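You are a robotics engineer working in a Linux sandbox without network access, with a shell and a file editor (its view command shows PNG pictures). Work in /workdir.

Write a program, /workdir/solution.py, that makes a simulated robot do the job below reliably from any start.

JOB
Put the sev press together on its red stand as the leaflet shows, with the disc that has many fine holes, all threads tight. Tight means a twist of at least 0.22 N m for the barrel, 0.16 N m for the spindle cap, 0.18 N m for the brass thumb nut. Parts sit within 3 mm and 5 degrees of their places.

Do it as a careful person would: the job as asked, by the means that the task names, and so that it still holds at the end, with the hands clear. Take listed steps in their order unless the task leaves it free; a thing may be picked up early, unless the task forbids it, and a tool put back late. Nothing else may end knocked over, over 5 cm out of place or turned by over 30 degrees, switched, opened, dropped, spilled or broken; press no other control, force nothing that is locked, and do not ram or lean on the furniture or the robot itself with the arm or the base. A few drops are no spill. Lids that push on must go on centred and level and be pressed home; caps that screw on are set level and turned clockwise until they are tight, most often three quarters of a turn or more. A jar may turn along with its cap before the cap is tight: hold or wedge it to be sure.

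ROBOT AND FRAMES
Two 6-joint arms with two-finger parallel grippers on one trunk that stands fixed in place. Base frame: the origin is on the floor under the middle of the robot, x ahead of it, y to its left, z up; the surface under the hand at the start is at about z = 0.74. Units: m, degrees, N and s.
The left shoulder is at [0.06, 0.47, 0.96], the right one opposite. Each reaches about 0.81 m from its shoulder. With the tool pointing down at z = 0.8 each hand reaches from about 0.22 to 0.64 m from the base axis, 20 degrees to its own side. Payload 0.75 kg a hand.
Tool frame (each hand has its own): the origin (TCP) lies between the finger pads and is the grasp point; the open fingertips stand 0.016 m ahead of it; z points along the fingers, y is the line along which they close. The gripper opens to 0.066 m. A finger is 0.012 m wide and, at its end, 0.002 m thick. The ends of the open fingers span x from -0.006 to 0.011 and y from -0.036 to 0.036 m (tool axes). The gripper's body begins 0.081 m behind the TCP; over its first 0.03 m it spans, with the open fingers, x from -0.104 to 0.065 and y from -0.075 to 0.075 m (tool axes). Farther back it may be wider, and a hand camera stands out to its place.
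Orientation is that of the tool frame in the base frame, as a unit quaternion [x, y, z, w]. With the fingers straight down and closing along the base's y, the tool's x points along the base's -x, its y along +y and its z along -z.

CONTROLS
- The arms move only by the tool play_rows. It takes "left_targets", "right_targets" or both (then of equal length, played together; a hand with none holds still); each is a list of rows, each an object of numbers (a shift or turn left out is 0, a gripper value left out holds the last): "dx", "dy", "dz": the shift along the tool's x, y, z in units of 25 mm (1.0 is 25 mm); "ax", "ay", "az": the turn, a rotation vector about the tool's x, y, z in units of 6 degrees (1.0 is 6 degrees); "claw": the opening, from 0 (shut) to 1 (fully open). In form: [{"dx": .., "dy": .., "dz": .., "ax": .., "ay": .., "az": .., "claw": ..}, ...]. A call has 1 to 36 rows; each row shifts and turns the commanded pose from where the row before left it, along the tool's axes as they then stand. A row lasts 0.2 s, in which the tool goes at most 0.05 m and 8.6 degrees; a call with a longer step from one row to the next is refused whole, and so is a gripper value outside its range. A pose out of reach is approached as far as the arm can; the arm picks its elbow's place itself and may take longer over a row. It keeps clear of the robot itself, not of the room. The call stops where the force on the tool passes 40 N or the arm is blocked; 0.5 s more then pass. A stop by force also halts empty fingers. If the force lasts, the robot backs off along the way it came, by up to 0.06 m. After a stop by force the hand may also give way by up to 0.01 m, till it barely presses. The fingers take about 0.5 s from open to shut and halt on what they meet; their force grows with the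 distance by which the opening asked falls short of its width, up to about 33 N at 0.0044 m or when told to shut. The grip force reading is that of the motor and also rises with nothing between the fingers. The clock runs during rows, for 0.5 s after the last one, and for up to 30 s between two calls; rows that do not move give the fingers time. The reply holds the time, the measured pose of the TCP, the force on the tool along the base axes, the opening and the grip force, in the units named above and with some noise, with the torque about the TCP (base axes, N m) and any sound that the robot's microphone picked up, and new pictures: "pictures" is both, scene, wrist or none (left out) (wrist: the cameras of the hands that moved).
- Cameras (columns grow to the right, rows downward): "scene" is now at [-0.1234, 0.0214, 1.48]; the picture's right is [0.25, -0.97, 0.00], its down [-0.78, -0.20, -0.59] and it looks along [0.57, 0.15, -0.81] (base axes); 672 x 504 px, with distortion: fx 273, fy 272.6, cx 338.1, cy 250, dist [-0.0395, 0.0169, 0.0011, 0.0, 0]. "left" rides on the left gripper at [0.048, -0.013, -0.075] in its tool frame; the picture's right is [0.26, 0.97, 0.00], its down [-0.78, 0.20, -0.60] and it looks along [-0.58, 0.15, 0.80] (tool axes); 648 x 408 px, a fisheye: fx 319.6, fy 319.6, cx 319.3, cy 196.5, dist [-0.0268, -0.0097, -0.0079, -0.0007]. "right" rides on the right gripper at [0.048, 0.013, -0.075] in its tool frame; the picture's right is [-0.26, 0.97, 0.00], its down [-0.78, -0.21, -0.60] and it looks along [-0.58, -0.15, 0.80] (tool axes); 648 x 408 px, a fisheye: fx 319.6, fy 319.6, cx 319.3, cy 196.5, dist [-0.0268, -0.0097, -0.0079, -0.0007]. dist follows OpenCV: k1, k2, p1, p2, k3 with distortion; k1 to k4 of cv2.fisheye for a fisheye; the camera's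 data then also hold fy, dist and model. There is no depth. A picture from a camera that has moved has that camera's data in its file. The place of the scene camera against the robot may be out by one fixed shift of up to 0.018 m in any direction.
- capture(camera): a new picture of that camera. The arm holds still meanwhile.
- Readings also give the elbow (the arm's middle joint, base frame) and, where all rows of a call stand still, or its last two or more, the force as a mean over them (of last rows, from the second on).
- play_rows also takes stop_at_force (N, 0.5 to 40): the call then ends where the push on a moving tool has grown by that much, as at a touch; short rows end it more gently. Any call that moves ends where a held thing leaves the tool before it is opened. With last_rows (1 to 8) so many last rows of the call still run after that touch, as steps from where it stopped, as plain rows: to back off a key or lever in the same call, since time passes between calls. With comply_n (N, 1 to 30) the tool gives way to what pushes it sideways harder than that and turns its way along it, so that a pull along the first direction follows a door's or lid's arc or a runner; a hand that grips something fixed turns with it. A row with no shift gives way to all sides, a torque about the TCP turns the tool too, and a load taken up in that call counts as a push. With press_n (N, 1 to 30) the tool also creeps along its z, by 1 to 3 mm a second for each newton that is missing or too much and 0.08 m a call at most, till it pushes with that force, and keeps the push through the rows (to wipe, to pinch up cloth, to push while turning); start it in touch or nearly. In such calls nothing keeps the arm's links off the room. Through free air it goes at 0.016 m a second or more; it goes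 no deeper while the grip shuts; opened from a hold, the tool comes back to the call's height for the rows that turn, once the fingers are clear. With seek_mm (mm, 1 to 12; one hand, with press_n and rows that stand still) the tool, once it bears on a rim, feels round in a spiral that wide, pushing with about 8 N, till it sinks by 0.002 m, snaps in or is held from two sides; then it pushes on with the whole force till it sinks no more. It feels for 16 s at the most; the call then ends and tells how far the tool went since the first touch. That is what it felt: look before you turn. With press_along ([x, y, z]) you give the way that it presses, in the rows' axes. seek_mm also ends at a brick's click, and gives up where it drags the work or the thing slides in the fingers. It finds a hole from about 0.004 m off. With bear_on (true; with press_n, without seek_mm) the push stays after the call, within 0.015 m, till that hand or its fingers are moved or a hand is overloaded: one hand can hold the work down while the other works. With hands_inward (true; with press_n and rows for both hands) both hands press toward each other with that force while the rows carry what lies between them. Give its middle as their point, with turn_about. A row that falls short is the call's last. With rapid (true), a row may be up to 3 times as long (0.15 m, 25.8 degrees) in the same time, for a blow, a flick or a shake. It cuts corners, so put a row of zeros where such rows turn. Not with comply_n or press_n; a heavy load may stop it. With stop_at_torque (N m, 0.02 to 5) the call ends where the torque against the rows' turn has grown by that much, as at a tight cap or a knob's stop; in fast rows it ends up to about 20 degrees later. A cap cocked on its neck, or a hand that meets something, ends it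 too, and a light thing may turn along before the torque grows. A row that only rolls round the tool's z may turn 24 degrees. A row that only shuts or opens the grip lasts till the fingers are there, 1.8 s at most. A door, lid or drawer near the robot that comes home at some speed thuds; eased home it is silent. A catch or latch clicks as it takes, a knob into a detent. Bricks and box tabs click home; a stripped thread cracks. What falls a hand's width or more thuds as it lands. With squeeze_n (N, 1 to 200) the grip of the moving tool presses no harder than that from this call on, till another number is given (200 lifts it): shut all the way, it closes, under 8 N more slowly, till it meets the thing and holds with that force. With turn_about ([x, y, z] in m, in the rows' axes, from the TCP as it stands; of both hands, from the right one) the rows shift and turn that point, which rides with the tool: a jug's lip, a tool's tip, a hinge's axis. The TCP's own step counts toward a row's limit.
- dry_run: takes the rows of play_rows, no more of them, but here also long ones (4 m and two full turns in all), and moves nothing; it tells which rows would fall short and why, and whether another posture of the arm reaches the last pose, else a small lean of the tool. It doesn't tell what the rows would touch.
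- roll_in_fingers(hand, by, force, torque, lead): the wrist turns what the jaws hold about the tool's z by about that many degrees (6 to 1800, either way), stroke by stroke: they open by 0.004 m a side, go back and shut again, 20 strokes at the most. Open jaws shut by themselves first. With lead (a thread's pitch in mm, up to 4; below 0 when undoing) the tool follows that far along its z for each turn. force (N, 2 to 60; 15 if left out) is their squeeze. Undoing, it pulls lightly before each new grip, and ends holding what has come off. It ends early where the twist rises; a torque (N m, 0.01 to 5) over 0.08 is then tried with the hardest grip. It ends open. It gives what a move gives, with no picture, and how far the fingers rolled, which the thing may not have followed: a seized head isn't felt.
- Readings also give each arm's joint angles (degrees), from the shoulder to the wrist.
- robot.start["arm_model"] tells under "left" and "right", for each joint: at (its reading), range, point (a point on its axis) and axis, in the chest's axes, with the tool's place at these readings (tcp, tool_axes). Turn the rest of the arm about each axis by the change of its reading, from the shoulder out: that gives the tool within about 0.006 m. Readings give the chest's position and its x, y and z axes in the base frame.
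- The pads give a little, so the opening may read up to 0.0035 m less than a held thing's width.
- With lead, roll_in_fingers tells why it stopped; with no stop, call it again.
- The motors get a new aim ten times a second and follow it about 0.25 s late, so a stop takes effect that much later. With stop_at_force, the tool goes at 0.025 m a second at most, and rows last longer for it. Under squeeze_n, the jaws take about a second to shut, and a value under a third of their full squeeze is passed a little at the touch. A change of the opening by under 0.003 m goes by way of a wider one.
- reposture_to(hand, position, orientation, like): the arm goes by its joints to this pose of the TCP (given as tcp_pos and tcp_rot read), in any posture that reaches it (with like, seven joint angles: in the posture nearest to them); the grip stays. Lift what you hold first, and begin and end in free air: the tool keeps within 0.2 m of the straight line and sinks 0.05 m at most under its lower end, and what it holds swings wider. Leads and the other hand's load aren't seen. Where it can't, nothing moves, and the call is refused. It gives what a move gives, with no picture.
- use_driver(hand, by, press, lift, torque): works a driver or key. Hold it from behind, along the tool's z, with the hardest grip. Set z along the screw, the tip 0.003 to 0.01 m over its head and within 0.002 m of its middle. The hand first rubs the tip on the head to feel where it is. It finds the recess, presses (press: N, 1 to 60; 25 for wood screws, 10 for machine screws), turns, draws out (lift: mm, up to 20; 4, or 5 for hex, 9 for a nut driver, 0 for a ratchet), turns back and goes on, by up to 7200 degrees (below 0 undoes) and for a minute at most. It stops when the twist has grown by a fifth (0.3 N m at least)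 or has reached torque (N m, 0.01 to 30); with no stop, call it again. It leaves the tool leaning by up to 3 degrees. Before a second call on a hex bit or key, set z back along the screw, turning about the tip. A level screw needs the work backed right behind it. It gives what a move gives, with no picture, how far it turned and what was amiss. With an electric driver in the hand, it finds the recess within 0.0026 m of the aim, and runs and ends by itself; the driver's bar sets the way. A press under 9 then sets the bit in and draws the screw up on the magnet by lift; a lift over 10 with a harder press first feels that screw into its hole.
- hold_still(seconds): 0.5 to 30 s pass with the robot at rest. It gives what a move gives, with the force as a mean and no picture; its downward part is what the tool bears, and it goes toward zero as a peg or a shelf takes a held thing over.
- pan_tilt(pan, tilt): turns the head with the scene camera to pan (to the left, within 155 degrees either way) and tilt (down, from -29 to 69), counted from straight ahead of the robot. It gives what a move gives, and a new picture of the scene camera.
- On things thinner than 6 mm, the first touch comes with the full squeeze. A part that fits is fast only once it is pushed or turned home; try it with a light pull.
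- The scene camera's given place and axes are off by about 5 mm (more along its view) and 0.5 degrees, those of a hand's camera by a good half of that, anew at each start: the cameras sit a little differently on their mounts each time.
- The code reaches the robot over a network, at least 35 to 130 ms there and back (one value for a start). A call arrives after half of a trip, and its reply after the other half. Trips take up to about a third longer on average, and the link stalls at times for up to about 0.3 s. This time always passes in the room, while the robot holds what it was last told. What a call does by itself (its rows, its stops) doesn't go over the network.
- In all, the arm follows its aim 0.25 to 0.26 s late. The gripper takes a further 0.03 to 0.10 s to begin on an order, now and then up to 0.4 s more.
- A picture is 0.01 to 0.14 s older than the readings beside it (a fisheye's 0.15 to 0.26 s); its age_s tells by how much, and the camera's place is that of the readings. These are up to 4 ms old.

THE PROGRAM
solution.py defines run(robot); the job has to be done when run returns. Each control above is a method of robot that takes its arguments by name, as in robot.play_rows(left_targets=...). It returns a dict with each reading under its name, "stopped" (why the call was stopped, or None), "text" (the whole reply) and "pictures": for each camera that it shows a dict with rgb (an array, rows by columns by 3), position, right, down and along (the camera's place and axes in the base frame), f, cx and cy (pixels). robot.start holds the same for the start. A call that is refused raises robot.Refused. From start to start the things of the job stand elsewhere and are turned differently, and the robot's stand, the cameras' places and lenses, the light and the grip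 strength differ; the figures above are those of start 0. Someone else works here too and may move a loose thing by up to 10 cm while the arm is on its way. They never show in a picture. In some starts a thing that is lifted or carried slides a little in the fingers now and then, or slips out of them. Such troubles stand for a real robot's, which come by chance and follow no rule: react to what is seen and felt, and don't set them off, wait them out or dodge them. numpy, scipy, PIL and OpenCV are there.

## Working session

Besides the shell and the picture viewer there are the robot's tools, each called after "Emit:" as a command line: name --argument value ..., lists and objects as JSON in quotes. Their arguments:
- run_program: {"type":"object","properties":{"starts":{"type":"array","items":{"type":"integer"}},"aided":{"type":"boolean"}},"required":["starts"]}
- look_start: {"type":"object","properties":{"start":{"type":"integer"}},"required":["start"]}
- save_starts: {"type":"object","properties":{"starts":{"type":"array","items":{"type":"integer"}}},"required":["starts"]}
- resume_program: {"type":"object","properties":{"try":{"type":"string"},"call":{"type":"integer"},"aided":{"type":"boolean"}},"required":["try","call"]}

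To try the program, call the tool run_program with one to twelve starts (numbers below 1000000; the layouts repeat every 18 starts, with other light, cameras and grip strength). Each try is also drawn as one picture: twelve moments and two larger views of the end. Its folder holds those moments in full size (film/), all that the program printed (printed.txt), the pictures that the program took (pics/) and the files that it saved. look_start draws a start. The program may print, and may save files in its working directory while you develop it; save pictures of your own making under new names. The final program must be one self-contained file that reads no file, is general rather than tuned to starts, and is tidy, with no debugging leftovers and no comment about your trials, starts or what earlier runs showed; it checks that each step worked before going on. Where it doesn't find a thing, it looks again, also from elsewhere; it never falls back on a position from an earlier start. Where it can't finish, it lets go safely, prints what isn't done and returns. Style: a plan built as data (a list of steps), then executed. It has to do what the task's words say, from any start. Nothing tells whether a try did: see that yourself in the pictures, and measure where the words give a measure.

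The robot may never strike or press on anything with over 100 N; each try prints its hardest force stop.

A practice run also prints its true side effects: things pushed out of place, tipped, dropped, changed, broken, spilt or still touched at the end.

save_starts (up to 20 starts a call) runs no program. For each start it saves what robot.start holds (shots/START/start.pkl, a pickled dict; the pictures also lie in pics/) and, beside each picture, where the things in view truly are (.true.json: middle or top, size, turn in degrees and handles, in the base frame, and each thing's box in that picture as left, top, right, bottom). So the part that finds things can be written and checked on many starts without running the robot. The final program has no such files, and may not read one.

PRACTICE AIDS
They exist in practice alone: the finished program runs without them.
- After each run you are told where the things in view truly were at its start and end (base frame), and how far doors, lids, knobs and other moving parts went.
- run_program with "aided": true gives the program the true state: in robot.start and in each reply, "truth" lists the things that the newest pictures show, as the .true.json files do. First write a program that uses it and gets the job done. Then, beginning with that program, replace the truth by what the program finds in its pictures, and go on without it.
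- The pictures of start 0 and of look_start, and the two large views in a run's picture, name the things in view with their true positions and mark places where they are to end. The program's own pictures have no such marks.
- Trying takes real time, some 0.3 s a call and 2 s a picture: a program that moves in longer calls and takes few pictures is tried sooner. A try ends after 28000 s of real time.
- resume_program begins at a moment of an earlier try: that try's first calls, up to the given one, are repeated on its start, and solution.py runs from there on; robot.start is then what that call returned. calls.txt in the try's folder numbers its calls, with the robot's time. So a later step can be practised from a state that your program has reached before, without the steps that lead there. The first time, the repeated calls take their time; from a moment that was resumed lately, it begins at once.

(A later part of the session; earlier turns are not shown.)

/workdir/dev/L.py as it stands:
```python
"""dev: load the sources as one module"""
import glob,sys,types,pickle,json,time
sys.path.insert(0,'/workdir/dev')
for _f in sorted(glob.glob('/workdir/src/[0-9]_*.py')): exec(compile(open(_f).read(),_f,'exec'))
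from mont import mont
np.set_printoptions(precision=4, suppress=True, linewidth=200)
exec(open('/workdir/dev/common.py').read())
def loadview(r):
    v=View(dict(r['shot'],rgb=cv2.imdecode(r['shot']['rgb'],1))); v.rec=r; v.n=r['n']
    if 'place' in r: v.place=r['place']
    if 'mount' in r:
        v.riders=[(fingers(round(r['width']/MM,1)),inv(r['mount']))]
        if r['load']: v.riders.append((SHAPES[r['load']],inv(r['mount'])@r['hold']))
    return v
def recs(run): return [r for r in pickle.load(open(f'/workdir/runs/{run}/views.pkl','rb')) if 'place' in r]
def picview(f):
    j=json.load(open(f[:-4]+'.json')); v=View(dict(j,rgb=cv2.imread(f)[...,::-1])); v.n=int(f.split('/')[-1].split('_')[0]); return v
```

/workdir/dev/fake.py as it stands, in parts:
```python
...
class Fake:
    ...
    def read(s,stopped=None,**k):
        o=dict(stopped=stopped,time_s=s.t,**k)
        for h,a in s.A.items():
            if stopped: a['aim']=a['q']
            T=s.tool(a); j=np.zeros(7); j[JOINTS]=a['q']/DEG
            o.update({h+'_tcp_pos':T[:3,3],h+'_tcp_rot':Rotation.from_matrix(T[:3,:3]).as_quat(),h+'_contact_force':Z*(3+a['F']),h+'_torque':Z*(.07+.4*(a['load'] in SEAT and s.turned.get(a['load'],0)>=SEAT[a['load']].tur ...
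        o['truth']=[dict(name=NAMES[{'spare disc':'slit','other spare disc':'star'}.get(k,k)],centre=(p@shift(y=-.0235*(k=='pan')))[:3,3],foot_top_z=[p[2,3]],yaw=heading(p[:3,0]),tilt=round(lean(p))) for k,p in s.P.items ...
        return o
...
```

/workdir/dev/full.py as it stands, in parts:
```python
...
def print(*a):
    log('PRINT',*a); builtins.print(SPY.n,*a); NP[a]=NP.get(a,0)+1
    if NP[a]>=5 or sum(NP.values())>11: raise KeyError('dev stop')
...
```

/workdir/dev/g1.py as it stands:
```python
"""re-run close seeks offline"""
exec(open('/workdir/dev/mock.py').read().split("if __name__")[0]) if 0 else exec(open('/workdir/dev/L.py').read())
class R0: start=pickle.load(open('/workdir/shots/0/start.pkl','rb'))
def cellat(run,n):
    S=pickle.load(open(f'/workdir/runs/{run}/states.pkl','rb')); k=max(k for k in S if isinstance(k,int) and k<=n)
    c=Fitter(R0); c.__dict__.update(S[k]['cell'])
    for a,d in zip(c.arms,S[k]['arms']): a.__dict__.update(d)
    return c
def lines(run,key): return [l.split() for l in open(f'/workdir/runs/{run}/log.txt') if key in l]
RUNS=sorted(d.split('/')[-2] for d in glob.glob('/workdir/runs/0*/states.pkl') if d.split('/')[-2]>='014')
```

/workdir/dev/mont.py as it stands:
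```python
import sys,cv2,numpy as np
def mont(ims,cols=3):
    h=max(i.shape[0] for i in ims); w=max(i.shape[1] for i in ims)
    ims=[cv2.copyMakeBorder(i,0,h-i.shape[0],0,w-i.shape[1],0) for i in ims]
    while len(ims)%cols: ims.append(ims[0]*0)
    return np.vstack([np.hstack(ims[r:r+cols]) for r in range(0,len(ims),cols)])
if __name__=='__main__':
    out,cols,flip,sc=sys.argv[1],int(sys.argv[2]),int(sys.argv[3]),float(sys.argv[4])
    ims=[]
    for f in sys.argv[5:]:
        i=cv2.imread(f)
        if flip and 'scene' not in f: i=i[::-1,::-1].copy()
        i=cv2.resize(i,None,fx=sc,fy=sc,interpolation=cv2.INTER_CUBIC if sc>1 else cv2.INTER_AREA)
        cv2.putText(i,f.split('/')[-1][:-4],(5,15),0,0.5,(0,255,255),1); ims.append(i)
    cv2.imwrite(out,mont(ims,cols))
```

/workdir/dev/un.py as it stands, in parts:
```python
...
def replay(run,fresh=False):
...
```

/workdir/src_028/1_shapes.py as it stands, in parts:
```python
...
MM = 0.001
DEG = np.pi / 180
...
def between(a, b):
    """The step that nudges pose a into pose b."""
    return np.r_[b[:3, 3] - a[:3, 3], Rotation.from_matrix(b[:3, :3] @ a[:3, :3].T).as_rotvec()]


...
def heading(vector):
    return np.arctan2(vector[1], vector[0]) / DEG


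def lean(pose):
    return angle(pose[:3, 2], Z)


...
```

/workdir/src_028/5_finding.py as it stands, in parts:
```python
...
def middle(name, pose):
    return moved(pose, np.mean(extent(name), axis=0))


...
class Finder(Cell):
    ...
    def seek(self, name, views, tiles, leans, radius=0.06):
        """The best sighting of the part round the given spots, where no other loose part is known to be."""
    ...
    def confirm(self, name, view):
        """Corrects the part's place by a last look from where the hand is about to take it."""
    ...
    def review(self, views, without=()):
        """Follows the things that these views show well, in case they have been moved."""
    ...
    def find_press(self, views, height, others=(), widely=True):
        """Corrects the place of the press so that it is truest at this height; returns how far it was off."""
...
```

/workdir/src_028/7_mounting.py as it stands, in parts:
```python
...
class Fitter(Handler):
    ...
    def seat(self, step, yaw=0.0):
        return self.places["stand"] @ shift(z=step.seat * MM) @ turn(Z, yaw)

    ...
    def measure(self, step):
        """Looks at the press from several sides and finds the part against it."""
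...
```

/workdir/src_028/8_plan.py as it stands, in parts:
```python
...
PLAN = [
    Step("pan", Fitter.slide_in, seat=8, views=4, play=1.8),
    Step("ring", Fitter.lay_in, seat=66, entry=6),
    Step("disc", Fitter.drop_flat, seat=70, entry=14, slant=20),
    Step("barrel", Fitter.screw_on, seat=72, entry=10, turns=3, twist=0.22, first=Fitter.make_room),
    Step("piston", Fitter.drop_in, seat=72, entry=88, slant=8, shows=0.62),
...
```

```bash
cd /workdir; cat dev/un.py; cat dev/pics.py; ls runs/030_start145; ls runs/030_start145/pics | wc -l; tail -120 runs/030_start145/calls.txt | cut -c1-200
```

```text
"""rebuild the calibration of an unaided run from its pictures: c,V=replay(run); V(n) -> view"""
exec(open('/workdir/dev/g1.py').read())
import os
def replay(run,fresh=False):
    class R: start=pickle.load(open(f"/workdir/shots/{run.split('start')[1]}/start.pkl",'rb'))
    c=Fitter(R); F={int(f.split('/')[-1].split('_')[0]):f for f in glob.glob(f'/workdir/runs/{run}/pics/*.png') if '/000_' not in f}
    def V(n,width=.066):
        v=picview(F[n]); a=c.left if 'left' in F[n] else c.right
        T=v.read_place@inv(a.read_mount); j=a.chain.posture(T)
        if j is None:
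            way=moved(T,a.chain.wrist)-a.chain.shoulder; j=np.radians([-heading(way),20,80,0,80,wrapped(heading(T[:3,1])-90-heading(way))])
        v.arm,v.joints,v.riders=a,j,[(fingers(round(width/MM,1)),inv(a.mount))]
        return a.placed(v)
    N=sorted(F); sc=iter([n for n in N if 'scene' in F[n]]); N=[n for n in N if 'scene' not in F[n]]
    L=list(takewhile(lambda n:'left' in F[n],N)); Rr=list(takewhile(lambda n:'right' in F[n],N[len(L):]))
    c.survey_pics=Rr[-6:]+N[len(L)+len(Rr):][:5]
    cache=f'/tmp/cal_{run}.pkl'
    if fresh or not os.path.exists(cache):
        c.park=lambda a:0; c.overview=lambda pan:picview(F[next(sc)]); c.find_furnishings()
        Q={'left':L,'right':Rr[:-6]}
        for a in c.arms: a.grip=lambda o:0; a.look=lambda a=a:V(Q[a.side].pop(0))
        c.view_from=lambda a,*x:a.look() if Q[a.side] else None
        print('cal',c.calibrate())
        pickle.dump((c.places,[(a.mount,a.offsets) for a in c.arms]),open(cache,'wb'))
    c.places,A=pickle.load(open(cache,'rb'))
    for a,(m,o) in zip(c.arms,A): a.mount,a.offsets=m,o
    return c,V
def sheet(ims,cols=3):
    ims+=[ims[0]*0]*(-len(ims)%cols); cv2.imwrite('/tmp/s.png',np.vstack([np.hstack(ims[i:i+cols]) for i in range(0,len(ims),cols)]))
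"""pics.py cols scale files... -> /tmp/s.png"""
import sys,cv2,numpy as np
cols,sc=int(sys.argv[1]),float(sys.argv[2]); ims=[]
for f in sys.argv[3:]:
    im=cv2.resize(cv2.imread(f),(int(648*sc),int(408*sc)),interpolation=cv2.INTER_AREA)
    cv2.putText(im,f.split('start')[-1].replace('/pics/',' '),(4,12),0,.4,(0,255,255),1); ims.append(im)
ims+=[ims[0]*0]*(-len(ims)%cols)
cv2.imwrite('/tmp/s.png',np.vstack([np.hstack(ims[i:i+cols]) for i in range(0,len(ims),cols)]))
calls.txt
film
film.png
pics
printed.txt
solution.py
656
1290 2673.9 s capture
1291 2677.3 s play_rows
1292 2677.4 s capture
1293 2691.8 s play_rows
1294 2691.9 s capture
1295 2697.3 s play_rows
1296 2697.4 s capture
1297 2700.9 s play_rows
1298 2700.9 s capture
1299 2713.1 s play_rows
1300 2714.0 s play_rows
1301 2716.7 s play_rows
1302 2716.7 s capture
1303 2721.6 s play_rows
1304 2721.6 s capture
1305 2734.1 s play_rows
1306 2734.2 s capture
1307 2739.5 s play_rows
1308 2739.5 s capture
1309 2743.0 s play_rows
1310 2743.0 s capture
1311 2757.2 s play_rows
1312 2757.3 s capture
1313 2762.7 s play_rows
1314 2762.8 s capture
1315 2766.3 s play_rows
1316 2766.3 s capture
1317 2779.8 s play_rows
1318 2780.7 s play_rows
1319 2783.3 s play_rows
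1320 2783.4 s capture
1321 2788.3 s play_rows
1322 2788.3 s capture
1323 2801.2 s play_rows
1324 2801.2 s capture
1325 2806.5 s play_rows
1326 2806.6 s capture
1327 2810.2 s play_rows
1328 2810.2 s capture
1329 2824.7 s play_rows
1330 2824.7 s capture
1331 2830.2 s play_rows
1332 2830.3 s capture
1333 2833.8 s play_rows
1334 2833.8 s capture
1335 2847.1 s play_rows
1336 2848.1 s play_rows
1337 2850.7 s play_rows
1338 2850.8 s capture
1339 2855.6 s play_rows
1340 2855.7 s capture
1341 2868.7 s play_rows
1342 2868.7 s capture
1343 2874.0 s play_rows
1344 2874.0 s capture
1345 2877.7 s play_rows
1346 2877.7 s capture
1347 2892.9 s play_rows
1348 2893.0 s capture
1349 2898.4 s play_rows
1350 2898.5 s capture
1351 2902.0 s play_rows
1352 2902.0 s capture
1353 2916.2 s play_rows
1354 2917.1 s play_rows
1355 2919.8 s play_rows
1356 2919.8 s capture
1357 2924.7 s play_rows
1358 2924.7 s capture
1359 2936.4 s play_rows
1360 2936.4 s capture
1361 2941.7 s play_rows
1362 2941.8 s capture
1363 2945.3 s play_rows
1364 2945.3 s capture
1365 2959.3 s play_rows
1366 2959.3 s capture
1367 2964.8 s play_rows
1368 2964.8 s capture
1369 2968.3 s play_rows
1370 2968.3 s capture
1371 2979.0 s play_rows
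1372 2980.0 s play_rows
1373 2982.6 s play_rows
1374 2982.7 s capture
1375 2987.5 s play_rows
1376 2987.6 s capture
1377 2999.5 s play_rows
1378 2999.6 s capture
1379 3004.8 s play_rows
1380 3004.9 s capture
1381 3008.3 s play_rows
1382 3008.4 s capture
1383 3023.1 s play_rows
1384 3023.1 s capture
1385 3028.6 s play_rows
1386 3028.7 s capture
1387 3032.1 s play_rows
1388 3032.1 s capture
1389 3043.0 s play_rows
1390 3044.0 s play_rows
1391 3046.6 s play_rows
1392 3046.7 s capture
1393 3051.5 s play_rows
1394 3051.6 s capture
1395 3063.7 s play_rows
1396 3063.7 s capture
1397 3069.0 s play_rows
1398 3069.1 s capture
1399 3072.5 s play_rows
1400 3072.6 s capture
1401 3087.1 s play_rows
1402 3087.2 s capture
1403 3092.7 s play_rows
1404 3092.8 s capture
1405 3096.3 s play_rows
1406 3096.3 s capture
1407 3107.4 s play_rows
1408 3113.4 s play_rows
1409 3114.4 s play_rows
```

View /workdir/runs/030_start145/film.png

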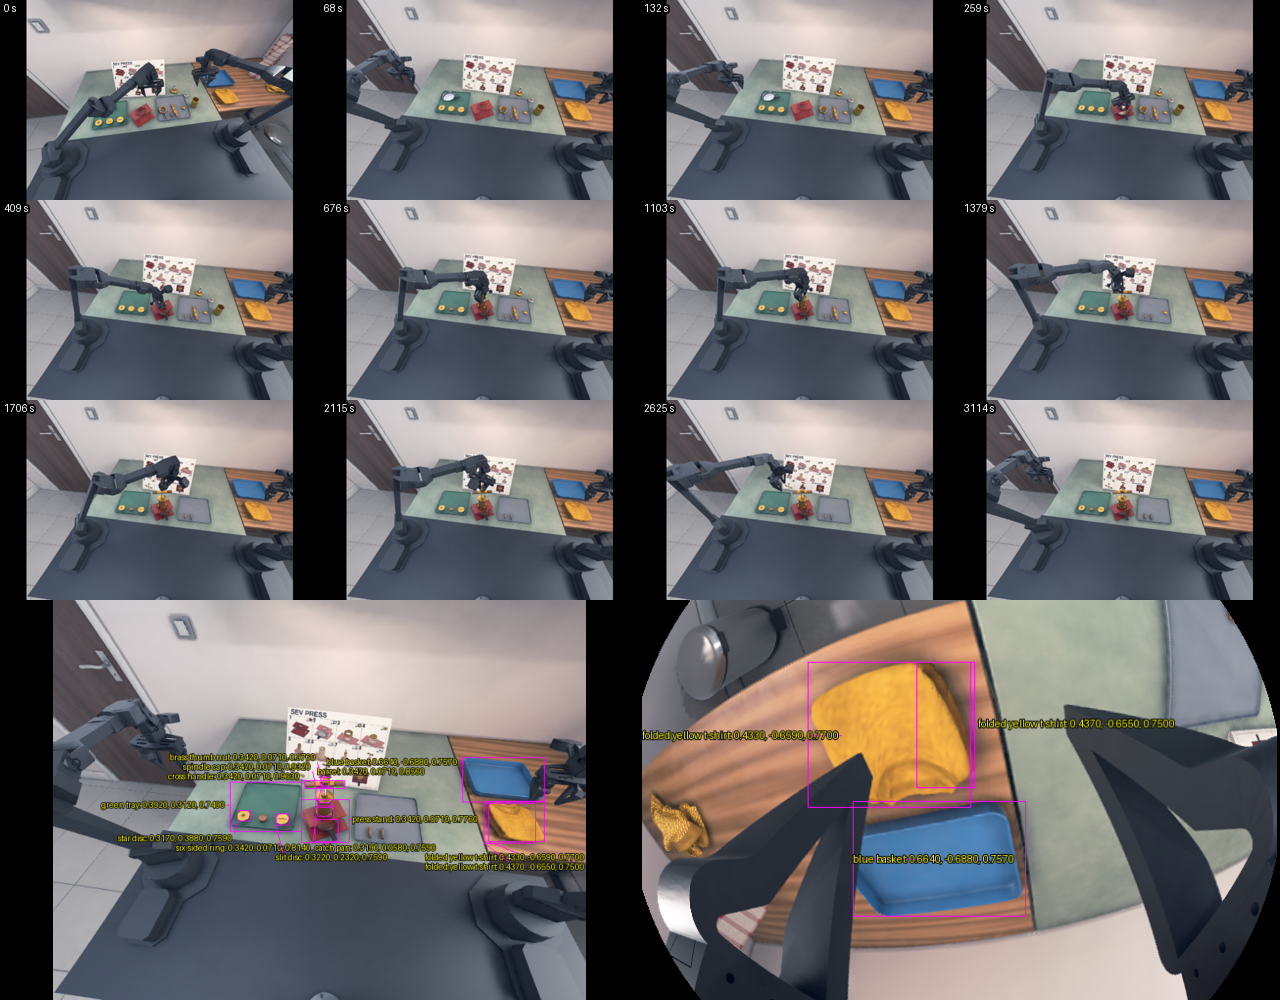

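```bash
cd /workdir && cat dev/g1.py | head -60; ls runs/030_start145/pics | grep png | sed 's/.png//' | tr '\n' ' ' | sed 's/_left//g; s/_right/r/g' | cut -c1-2500; echo; awk '{printf "%s%s ", $1, substr($4,1,1)}' runs/030_start145/calls.txt | cut -c1-1100
```

```text
"""re-run close seeks offline"""
exec(open('/workdir/dev/mock.py').read().split("if __name__")[0]) if 0 else exec(open('/workdir/dev/L.py').read())
class R0: start=pickle.load(open('/workdir/shots/0/start.pkl','rb'))
def cellat(run,n):
    S=pickle.load(open(f'/workdir/runs/{run}/states.pkl','rb')); k=max(k for k in S if isinstance(k,int) and k<=n)
    c=Fitter(R0); c.__dict__.update(S[k]['cell'])
    for a,d in zip(c.arms,S[k]['arms']): a.__dict__.update(d)
    return c
def lines(run,key): return [l.split() for l in open(f'/workdir/runs/{run}/log.txt') if key in l]
RUNS=sorted(d.split('/')[-2] for d in glob.glob('/workdir/runs/0*/states.pkl') if d.split('/')[-2]>='014')
000 000r 000_scene 004_scene 007 010 012 015 017 020 022 025 027 032r 035r 037r 040r 042r 045r 048r 050r 053r 055r 058r 060r 062r 065r 069 071 073 076 078 081 083 086 088 091 093 1000 1002 1006r 1008r 1010r 1012r 1014r 1016r 1019 1021 1023 1025 1027 1029 1031 1033 1035 1046 1049 1059 1061 1063 1065 1077 1079 107 1081 109 1112 1128 112 1139 114 1152 1164 116 1176 1188 118 1190 1193 1195 1197 1199 1203 121 1240 1255 1257 1259 1262 1264 1266 1268 1270 1274 1276 1278 1280 1282 1284 1286 1288 1292 1294 1296 1299 1301 1303 1305 1307 1311 1313 1315 1317 1319 1321 1323 1325 1329 1331 1333 1335 1337 1340 1342 1344 1348 1350 1352 1354 1356 1358 1360 1362 1366 1368 1370 1372 1374 1376 1378 1381 1385 1387 1389 1391 1393 1395 1397 1399 1403 1405 1407 1409 140 1411 1413 1415 1417 1422 1424 1426 1428 142 1430 1432 1434 1436 1440 1442 1444 1446 1448 1450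 1452 1454 1458 145 1460 1462 1464 1467 1469 1471 1473 147 151 154 156 158 160 163 183 185 187 190 193r 196r 199 202 212 214 216 236 238 241 243 245 247 258 261 263 275 277 281r 283r 285r 287r 299r 301r 311r 314r 317 319 329 332 334 359 376 387 400 419 432 434 438r 440r 442r 444r 457r 460r 471 473 475 477 488 491 493 517 519 522r 525r 527r 529r 543r 550r 562 564 566 568 578 585 587 611 625 636 657 680 693 695 698 700 703r 705r 707r 709r 718r 720r 730r 732r 737 739 752 754 756 805 807 810r 812r 814r 816r 827r 830r 840r 842r 846 848 861 863 865 887 901 903 905 907 909 911 915r 917r 919r 921r 923r 925r 928 930 932 934 936 938 940 942 944 956 959 962 983 992 994 996 998 

1p 2p 3p 4p 5c 6p 7c 8p 9c 10p 11c 12p 13c 14p 15c 16p 17c 18p 19c 20p 21c 22p 23p 24p 25c 26p 27c 28p 29c 30p 31c 32p 33c 34p 35c 36p 37c 38p 39c 40p 41c 42p 43c 44p 45c 46p 47c 48p 49c 50p 51c 52p 53p 54c 55p 56c 57p 58c 59p 60c 61p 62c 63p 64c 65p 66c 67p 68c 69p 70c 71p 72c 73p 74c 75p 76p 77p 78p 79p 80p 81p 82p 83p 84p 85p 86p 87c 88p 89c 90p 91c 92p 93c 94p 95c 96p 97c 98p 99c 100p 101p 102p 103p 104p 105p 106p 107p 108p 109p 110p 111p 112p 113p 114p 115p 116p 117c 118p 119c 120p 121c 122p 123c 124p 125p 126p 127c 128p 129c 130p 131c 132p 133c 134p 135c 136p 137c 138p 139p 140p 141p 142p 143p 144p 145p 146p 147p 148p 149p 150p 151p 152p 153p 154p 155p 156c 157p 158c 159p 160c 161p 162c 163p 164p 165c 166p 167c 168p 169p 170c 171p 172c 173p 174p 175p 176p 177p 178p 179p 180p 181p 182c 183p 184c 185p 186c 187p 188p 189p 190p 191p 192p 193p 194p 195p 196p 197p 198p 199p 200p 201p 202p 203p 204p 205c 206p 207c 208p 209c 210p 211c 212p 213c 214p 215c 216p 217p 218p 219p 220p 221p 222p 223p 224p 225p 226c 227p 228c 229p 230c 231p 232p 233p 234p 235p 236p 237p 238p 239p 240p 241p 242
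```

```bash
cd /workdir && export OPENBLAS_NUM_THREADS=1; cat dev/L.py | head -40; cat > /tmp/p1.py <<'EOF'
exec(open('/workdir/dev/un.py').read())
c,V=replay('030_start145')
st=c.places['stand']; print(st[:3,3],heading(st[:3,0]))
step=PLAN[-1]
def meas(ns):
    vs=[V(n) for n in ns]
    c.close_views=lambda *a,**k:vs
    f=c.measure(step); e=between(np.eye(4),inv(c.seat(step))@f.pose)
    print(ns,round(f.share,2),round(f.due),(e[:3]/MM).round(1),(e[3:]/DEG).round(1), (c.places['stand'][:2,3]/MM).round(1),round(heading(c.places['stand'][:3,0]),1))
    return vs,f
c.places['pan']=c.seat(step)
meas([140,142,145,147]); meas([156,158,160,163]); meas([183,185,187,190])
for s,y in zip(PLAN[1:8],(-4,0,149,0,-79,-80,-15)):
    c.places[s.part]=c.seat(s,y+61); c.mounted.append(s.part)
ims=[]
for ns in ([1259,1262,1264],[1266,1268,1270],[1278,1280,1282],[1284,1286,1288],[1296,1299,1301],[1303,1305,1307]):
    vs,f=meas(ns)
EOF
python3 /tmp/p1.py; python3 dev/pics.py 3 0.75 runs/030_start145/pics/{1278,1280,1282,1284,1286,1288,183,185,187}_left.png
```

```text
"""dev: load the sources as one module"""
import glob,sys,types,pickle,json,time
sys.path.insert(0,'/workdir/dev')
for _f in sorted(glob.glob('/workdir/src/[0-9]_*.py')): exec(compile(open(_f).read(),_f,'exec'))
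from mont import mont
np.set_printoptions(precision=4, suppress=True, linewidth=200)
exec(open('/workdir/dev/common.py').read())
def loadview(r):
    v=View(dict(r['shot'],rgb=cv2.imdecode(r['shot']['rgb'],1))); v.rec=r; v.n=r['n']
    if 'place' in r: v.place=r['place']
    if 'mount' in r:
        v.riders=[(fingers(round(r['width']/MM,1)),inv(r['mount']))]
        if r['load']: v.riders.append((SHAPES[r['load']],inv(r['mount'])@r['hold']))
    return v
def recs(run): return [r for r in pickle.load(open(f'/workdir/runs/{run}/views.pkl','rb')) if 'place' in r]
def picview(f):
    j=json.load(open(f[:-4]+'.json')); v=View(dict(j,rgb=cv2.imread(f)[...,::-1])); v.n=int(f.split('/')[-1].split('_')[0]); return v
cal True
[0.3368 0.0675 0.74  ] -61.291183963846215
[140, 142, 145, 147] 0.47 227 [ 0.8 -2.7  0.2] [-0.  -0.  -0.1] [338.1  67.9] -61.2
[156, 158, 160, 163] 0.53 237 [ 0.3 -2.2  0.6] [ 0.  -0.   0.3] [338.1  67.8] -61.0
[183, 185, 187, 190] 0.51 237 [-0.  -0.5  1.5] [ 0.  -0.  -0.1] [338.2  67.9] -61.1
[1259, 1262, 1264] 0.6 114 [-0.8 -2.1  0.2] [0. 0. 2.] [338.5  67.8] -61.2
[1266, 1268, 1270] 0.64 124 [-0.  -3.   0.4] [-0.   0.   1.4] [338.6  68.1] -61.3
[1278, 1280, 1282] 0.61 114 [-0.7 -2.1  0.2] [0.  0.  1.9] [338.6  68. ] -61.4
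[1284, 1286, 1288] 0.62 126 [ 0.2 -3.   0.3] [-0.   0.   1.3] [338.6  68. ] -61.3
[1296, 1299, 1301] 0.56 116 [-0.8 -1.8 -0.2] [0.  0.  2.3] [338.7  67.9] -61.3
[1303, 1305, 1307] 0.61 124 [ 0.2 -2.9  0.2] [-0.   0.   1.4] [338.6  68.1] -61.4
```

View /tmp/s.png

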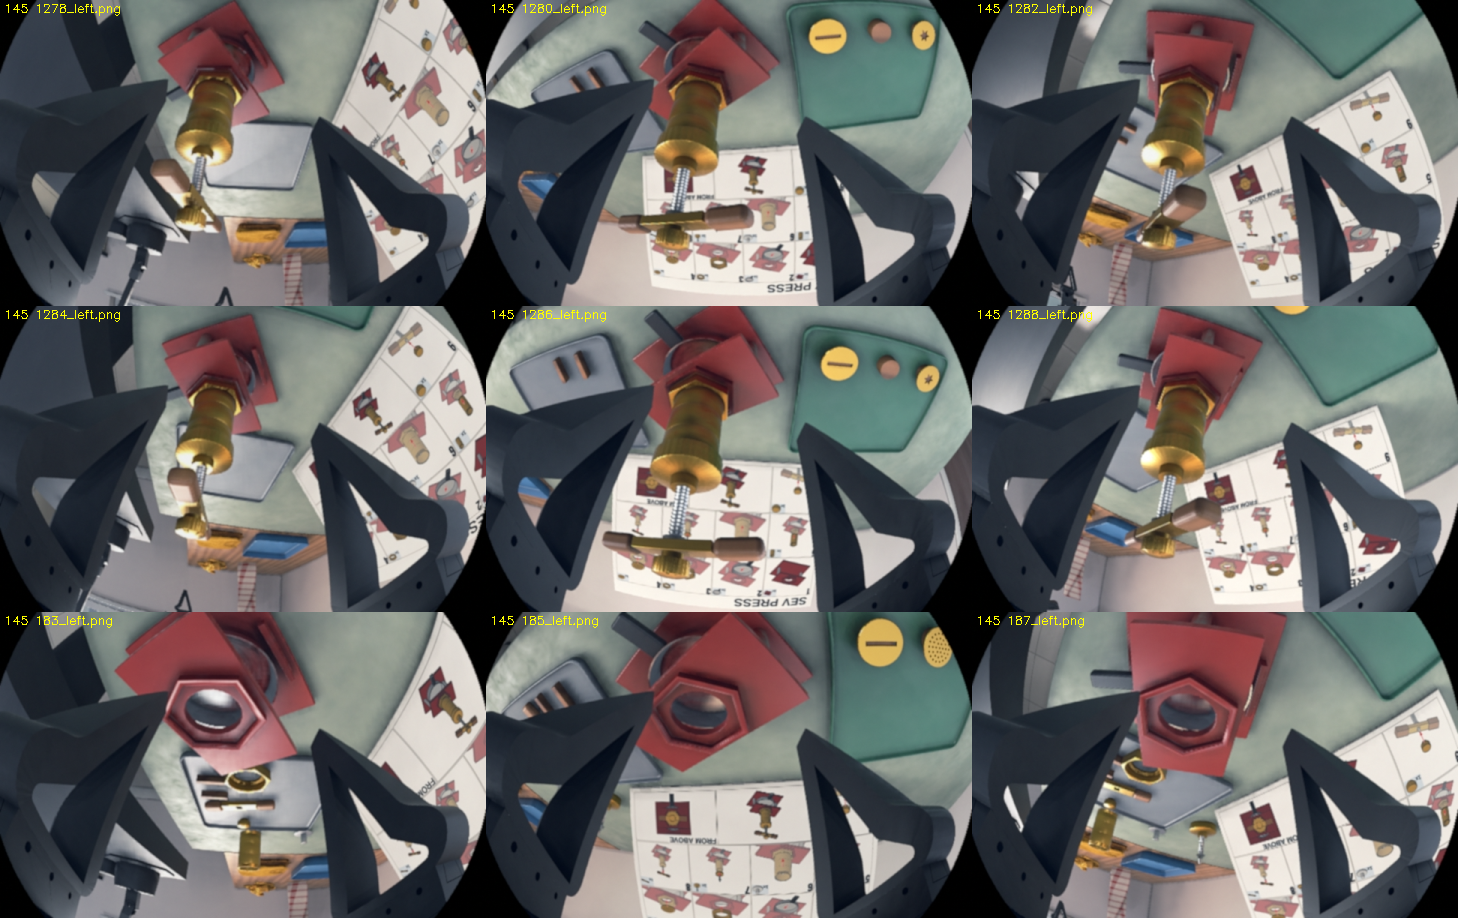

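```bash
cd /workdir && ls runs/030_start141/pics | grep png | sed 's/.png//' | sort -n | tr '\n' ' ' | sed 's/_left//g; s/_right/r/g' | cut -c700-2500; echo
```

```text
76 778 780 782 784 787 789 805 807 809 811 813 815 817 819 836 838 840 842 844 846 848 850 869 872 874 876 878 880 882 884 902 904 906 908 910 913 916 918 934 936 938 940 942 944 947 950 965 967 969 971 973 975 978 980 992 1010 1012 1014 1016 1018 1020 1022 1024 1038 1040 1042 1044 1046 1048 1051 1053 1067 1069 1071 1073 1075 1077 1079 1081 
```

View /workdir/runs/030_start141/film.png

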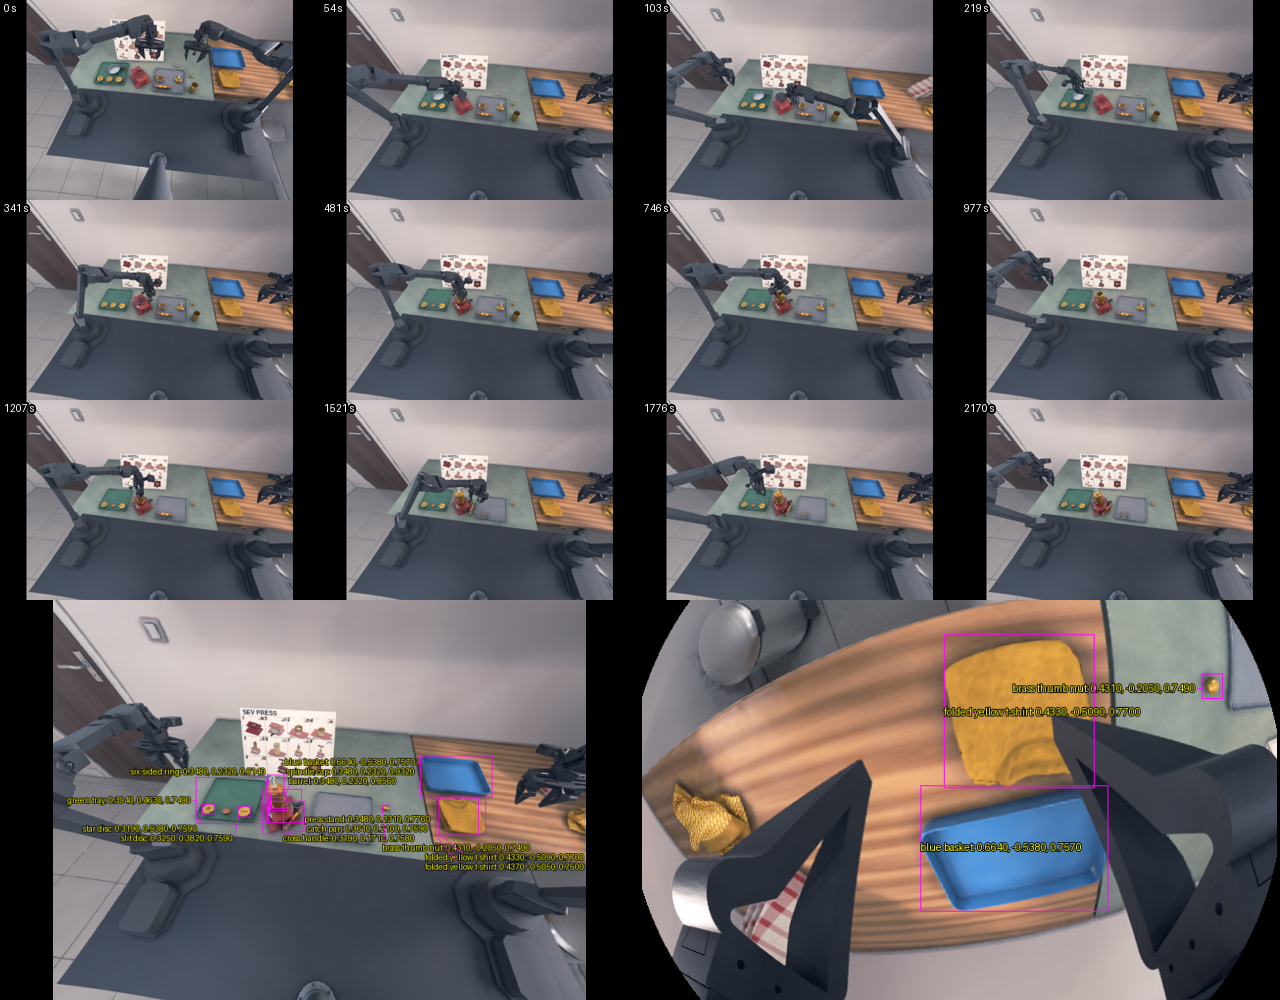

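```bash
cd /workdir && ls runs/030_start141/pics | grep png | sed 's/.png//' | sort -n | tr '\n' ' ' | sed 's/_left//g; s/_right/r/g' | cut -c540-720; echo; python3 dev/pics.py 4 0.6 runs/030_start141/pics/{780,782,787,789,809,811,817,819,848,850,882,884,916,918,978,980,992,1022,1079,1081}_left.png
```

```text
 640 651 669 684 686 688 690 692 694 697 699 711 716 718 720 722 724 726 728 730 733 735 741 743 745 747 749 751 753 755 759r 761r 763r 765r 767r 769r 772 774 776 778 780 782 784 78
```

View /tmp/s.png

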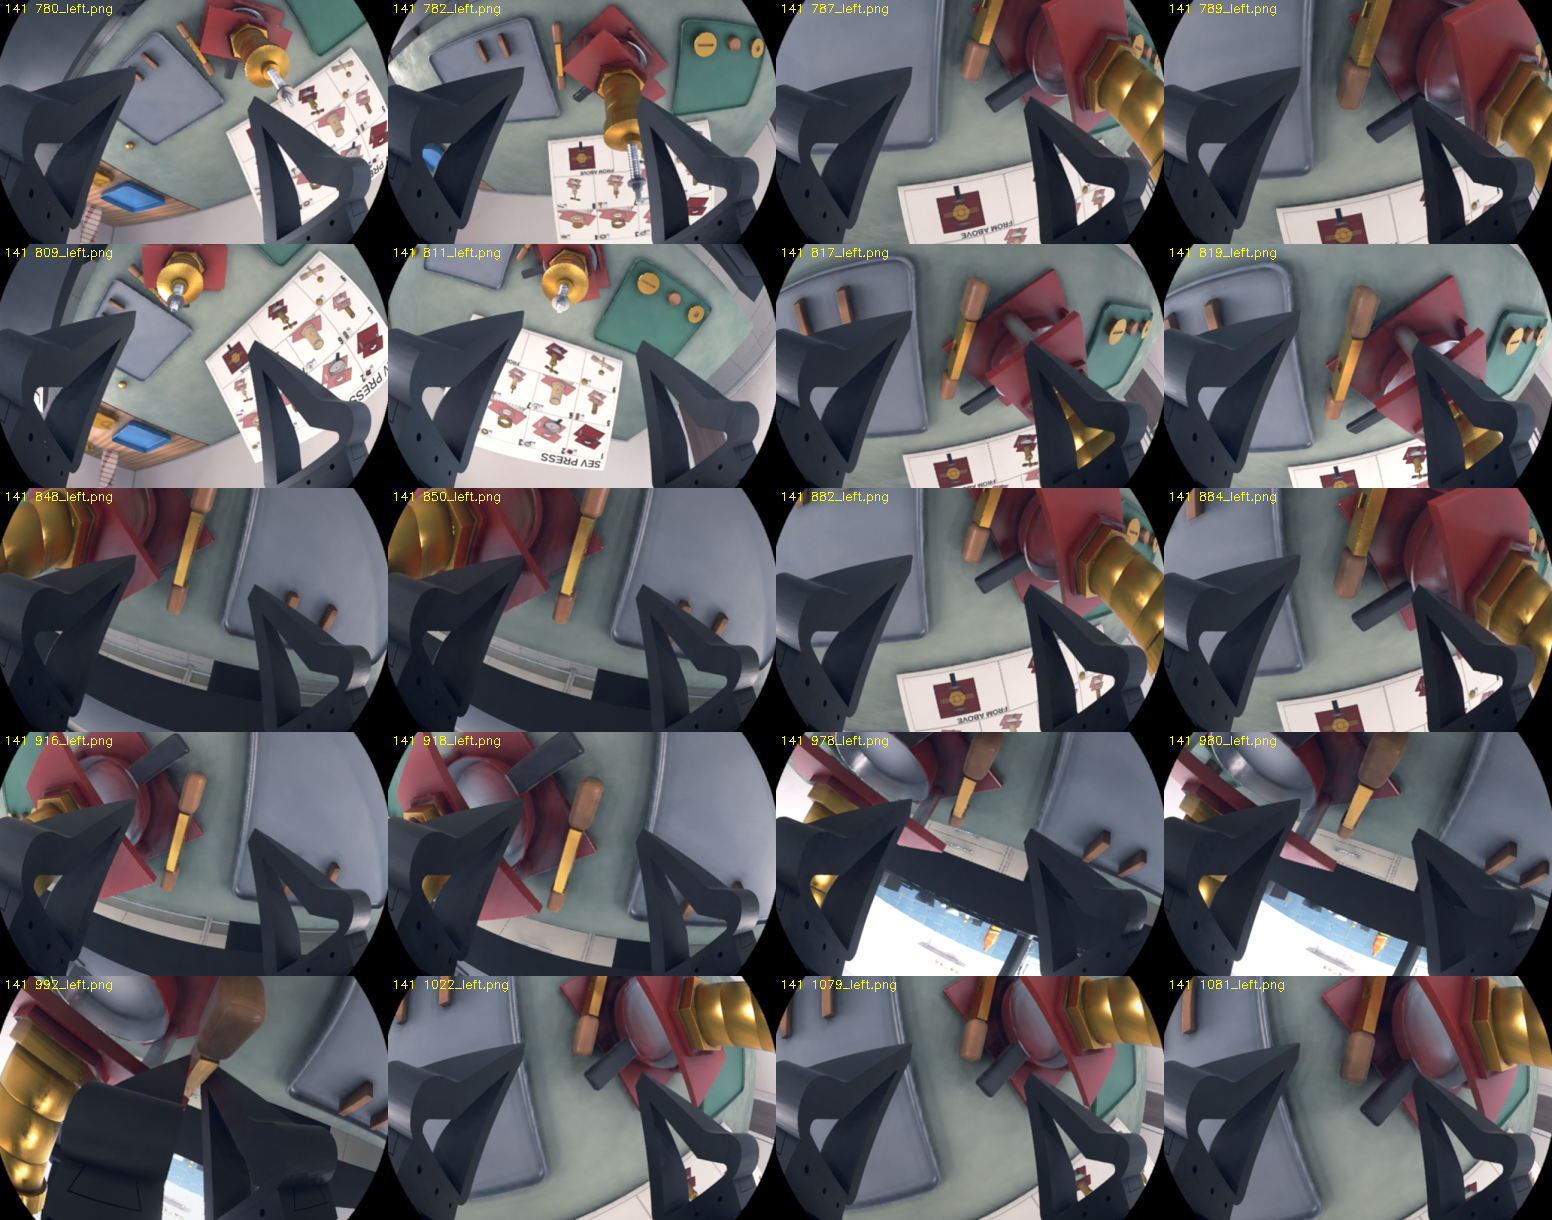

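```bash
cd /workdir && export OPENBLAS_NUM_THREADS=1; grep -n "def " dev/common.py; cat > /tmp/p2.py <<'EOF'
exec(open('/workdir/dev/un.py').read())
c,V=replay('030_start141')
st=c.places['stand']; print(st[:3,3],heading(st[:3,0]))
for s,y in zip(PLAN[:6],(0,-122,0,0,0,-104)):
    c.places[s.part]=c.seat(s,y); c.mounted.append(s.part)
def d(p): return f"{(middle('handle',p)/MM).round(1)} yaw {heading(p[:3,0]):.0f} lean {lean(p):.0f}"
ims=[]
for pre,ns,cf in (((),(728,730),(733,735)),((),(753,755),()),((741,743),(782,784),(787,789)),((805,807),(813,815),(817,819)),((836,838),(844,846),(848,850)),((869,872),(878,880),(882,884)),((902,904),(910,913),(916,918)),((934,936),(942,944),(947,950)),((965,967),(973,975),(978,980)),((1010,1012),(1018,1020),(1022,1024)),((1038,1040),(1046,1048),(1051,1053)),((1067,1069),(1075,1077),(1079,1081))):
    if pre: c.find_press([V(n) for n in pre],.236)
    vs=[V(n) for n in ns]; c.review(vs,['handle'])
    spot=middle('handle',c.places['handle']) if 'handle' in c.places else np.array([.345,.14,.75])
    f=c.seek('handle',vs,[spot],(0,90),.03)
    print(ns,'stand',(c.places['stand'][:2,3]/MM).round(),round(heading(c.places['stand'][:3,0])),round(f.share,2),round(f.due),d(f.pose),[ (l,round(g.share,2),round(g.evidence)) for l in (0,90) for g in [c.seek('handle',vs,[spot],(l,),.03)]])
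    c.places['handle']=f.pose
    for n in cf:
        try: c.confirm('handle',V(n)); print('   ',n,d(c.places['handle']))
        except Trouble as t: print('   ',n,t)
    if cf: c.misses.append((f.pose,np.eye(4)))
EOF
python3 /tmp/p2.py
```

```text
2:def tpose(truth,k):
8:def draw(view,items,sc=2,crop=None,text=None,others=()):
23:def ps(P): return 'None' if P is None else '(%.1f %.1f %.1f y%.1f l%.1f)'%(*(P[:3,3]*1e3),heading(P[:3,0]),lean(P))
24:def ds(a,b):
27:def support(views,shape,pose,others=()): return sighting(views,shape,pose,others).share
cal True
[0.3665 0.2185 0.7397] 39.46075049398596
(728, 730) stand [367. 219.] 39 0.67 32 [337.7 136.3 757.3] yaw 169 lean 90 [(0, np.float64(0.52), 5), (90, np.float64(0.67), 10)]
    733 [335.9 138.2 757.3] yaw 168 lean 90
    735 [337.6 134.6 757.4] yaw 173 lean 90
(753, 755) stand [367. 219.] 39 0.58 22 [337.2 134.6 755.3] yaw 176 lean 8 [(0, np.float64(0.59), 5), (90, np.float64(0.58), 5)]
(782, 784) stand [363. 222.] 39 0.76 93 [338.2 133.1 756.6] yaw 171 lean 90 [(0, np.float64(0.49), 10), (90, np.float64(0.76), 35)]
    787 [337.7 135.  757.2] yaw 171 lean 90
    789 [337.3 134.8 758.2] yaw 171 lean 90
(813, 815) stand [363. 222.] 39 0.81 92 [337.5 136.4 757.2] yaw 169 lean 90 [(0, np.float64(0.8), 39), (90, np.float64(0.81), 39)]
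    817 [339.4 138.3 756.6] yaw 169 lean 90
    819 [338.4 138.  757.6] yaw 169 lean 90
(844, 846) stand [363. 223.] 39 0.76 87 [339.4 140.  757.5] yaw 172 lean 90 [(0, np.float64(0.76), 32), (90, np.float64(0.76), 32)]
    848 [339.2 141.2 757.2] yaw 173 lean 90
    850 [339.6 141.2 757.3] yaw 173 lean 90
(878, 880) stand [357. 232.] 32 0.78 95 [325.4 151.  757.2] yaw 168 lean 90 [(0, np.float64(0.52), 12), (90, np.float64(0.78), 37)]
    882 [322.5 152.7 757.9] yaw 168 lean 90
    884 [324.5 151.9 758.8] yaw 168 lean 90
(910, 913) stand [357. 232.] 32 0.82 89 [326.7 154.2 757.3] yaw 165 lean 90 [(0, np.float64(0.68), 27), (90, np.float64(0.82), 39)]
    916 [323.8 156.4 756.5] yaw 165 lean 90
    918 [322.3 156.7 755.8] yaw 165 lean 90
(942, 944) stand [357. 232.] 32 0.81 96 [326.6 157.8 757.3] yaw 161 lean 90 [(0, np.float64(0.79), 36), (90, np.float64(0.81), 41)]
    947 [325.5 159.7 756.5] yaw 161 lean 90
    950 [325.1 159.6 756.9] yaw 161 lean 90
(973, 975) stand [357. 232.] 32 0.77 88 [326.8 159.9 757.5] yaw 158 lean 90 [(0, np.float64(0.77), 34), (90, np.float64(0.77), 34)]
    978 [324.3 161.8 758.4] yaw 158 lean 90
    980 [324.2 161.8 759.7] yaw 157 lean 90
(1018, 1020) stand [353. 235.] 29 0.71 80 [322.3 166.7 757.4] yaw 158 lean 90 [(0, np.float64(0.54), 12), (90, np.float64(0.71), 26)]
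    1022 [319.4 168.5 757.6] yaw 158 lean 90
    1024 [320.2 168.4 757.9] yaw 158 lean 90
(1046, 1048) stand [352. 234.] 29 0.76 79 [323.  168.7 757.4] yaw 156 lean 90 [(0, np.float64(0.75), 29), (90, np.float64(0.76), 30)]
    1051 [319.9 171.4 757.4] yaw 156 lean 90
    1053 [319.6 171.6 757.5] yaw 156 lean 90
(1075, 1077) stand [353. 235.] 29 0.81 122 [324.4 170.7 757.1] yaw 155 lean 90 [(0, np.float64(0.8), 50), (90, np.float64(0.81), 52)]
    1079 [321.6 172.6 757.1] yaw 155 lean 90
    1081 [322.1 172.4 757.7] yaw 155 lean 90
```

```bash
cd /workdir && ls runs/030_start139/pics | grep png | sed 's/.png//' | sort -n | tr '\n' ' ' | sed 's/_left//g; s/_right/r/g' | cut -c100-620; echo;  ls runs/030_start142/pics | grep png | sed 's/.png//' | sort -n | tr '\n' ' ' | sed 's/_left//g; s/_right/r/g' | cut -c100-1420; cat runs/030_start142/printed.txt | cut -c1-100; F=$(ls runs/030_start139/pics/*_left.png | awk -F/ '{split($4,a,"_"); if(a[1]>=104 && a[1]<=175) print a[1], $0}' | sort -n | cut -d' ' -f2 | head -20); python3 dev/pics.py 4 0.6 $F
```

```text
051r 053r 056r 058r 061r 063r 065r 068r 072 074 076 079 081 084 086 089 091 094 096 106 109 111 113 115 121 134 137 139 142 144 146 157 159 162 164 166 168 170 188 190 192 194 197 199 201 203 214 216 218 234 236 238 240 243 245 255 257 259 270 272 276r 278r 280r 282r 297r 299r 311 313 315 317 331 334 336 362 376 389 401 420 435 437 441r 443r 445r 447r 458r 460r 472 474 476 478 492 494 496 518 520 524r 526r 528r 530r 543r 548r 560 562 564 566 578 586 588 610 621 632 663 677 680 682 684 687r 689r 691r 693r 713r 716r 7

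051r 054r 056r 059r 061r 063r 066r 070 072 074 077 079 082 084 087 089 092 094 108 112 114 116 118 120 123 131 134 136 138 141 143 148r 150r 163r 167r 178r 180r 184 186 198 200 202 225 228 230 232 234 237 247 252 254 257 259 261 263 281 283 285 287 291 293 302 305 316 318 320 322 333 339 341 343 345 348 350 352 354 367 369 371 383 385 389r 391r 393r 395r 405r 407r 419 421 423 425 438 440 442 470 485 497 525 539 541 544 546 548 550 561 563 565 589 591 594r 596r 598r 600r 610r 620r 629 631 633 635 646 654 656 658 660 662 664 666 668 682 694 704 706 708 710 722 731 733 758 770 786 802 815 817 819 821 823 825 827 829 841 843 845 886 888 891r 894r 896r 898r 908r 910r 922 924 926 928 940 943 945 970 983 995 1006 1017 1033 1046 1048 1050 1052 1054 1056 1061 1086 1103 1105 1107 1109 1111 1113 1115 1118 
Trouble: the left arm was stopped on its way: stopped in row 13 (left hand): the held thing left the
Trouble: the fingers missed the disc; trying again.
Trouble: the left arm was stopped on its way: stopped in row 17 (left hand): the held thing left the
Trouble: the left arm was stopped on its way: stopped in row 5 (left hand): the held thing left the 
The sev press is put together.
```

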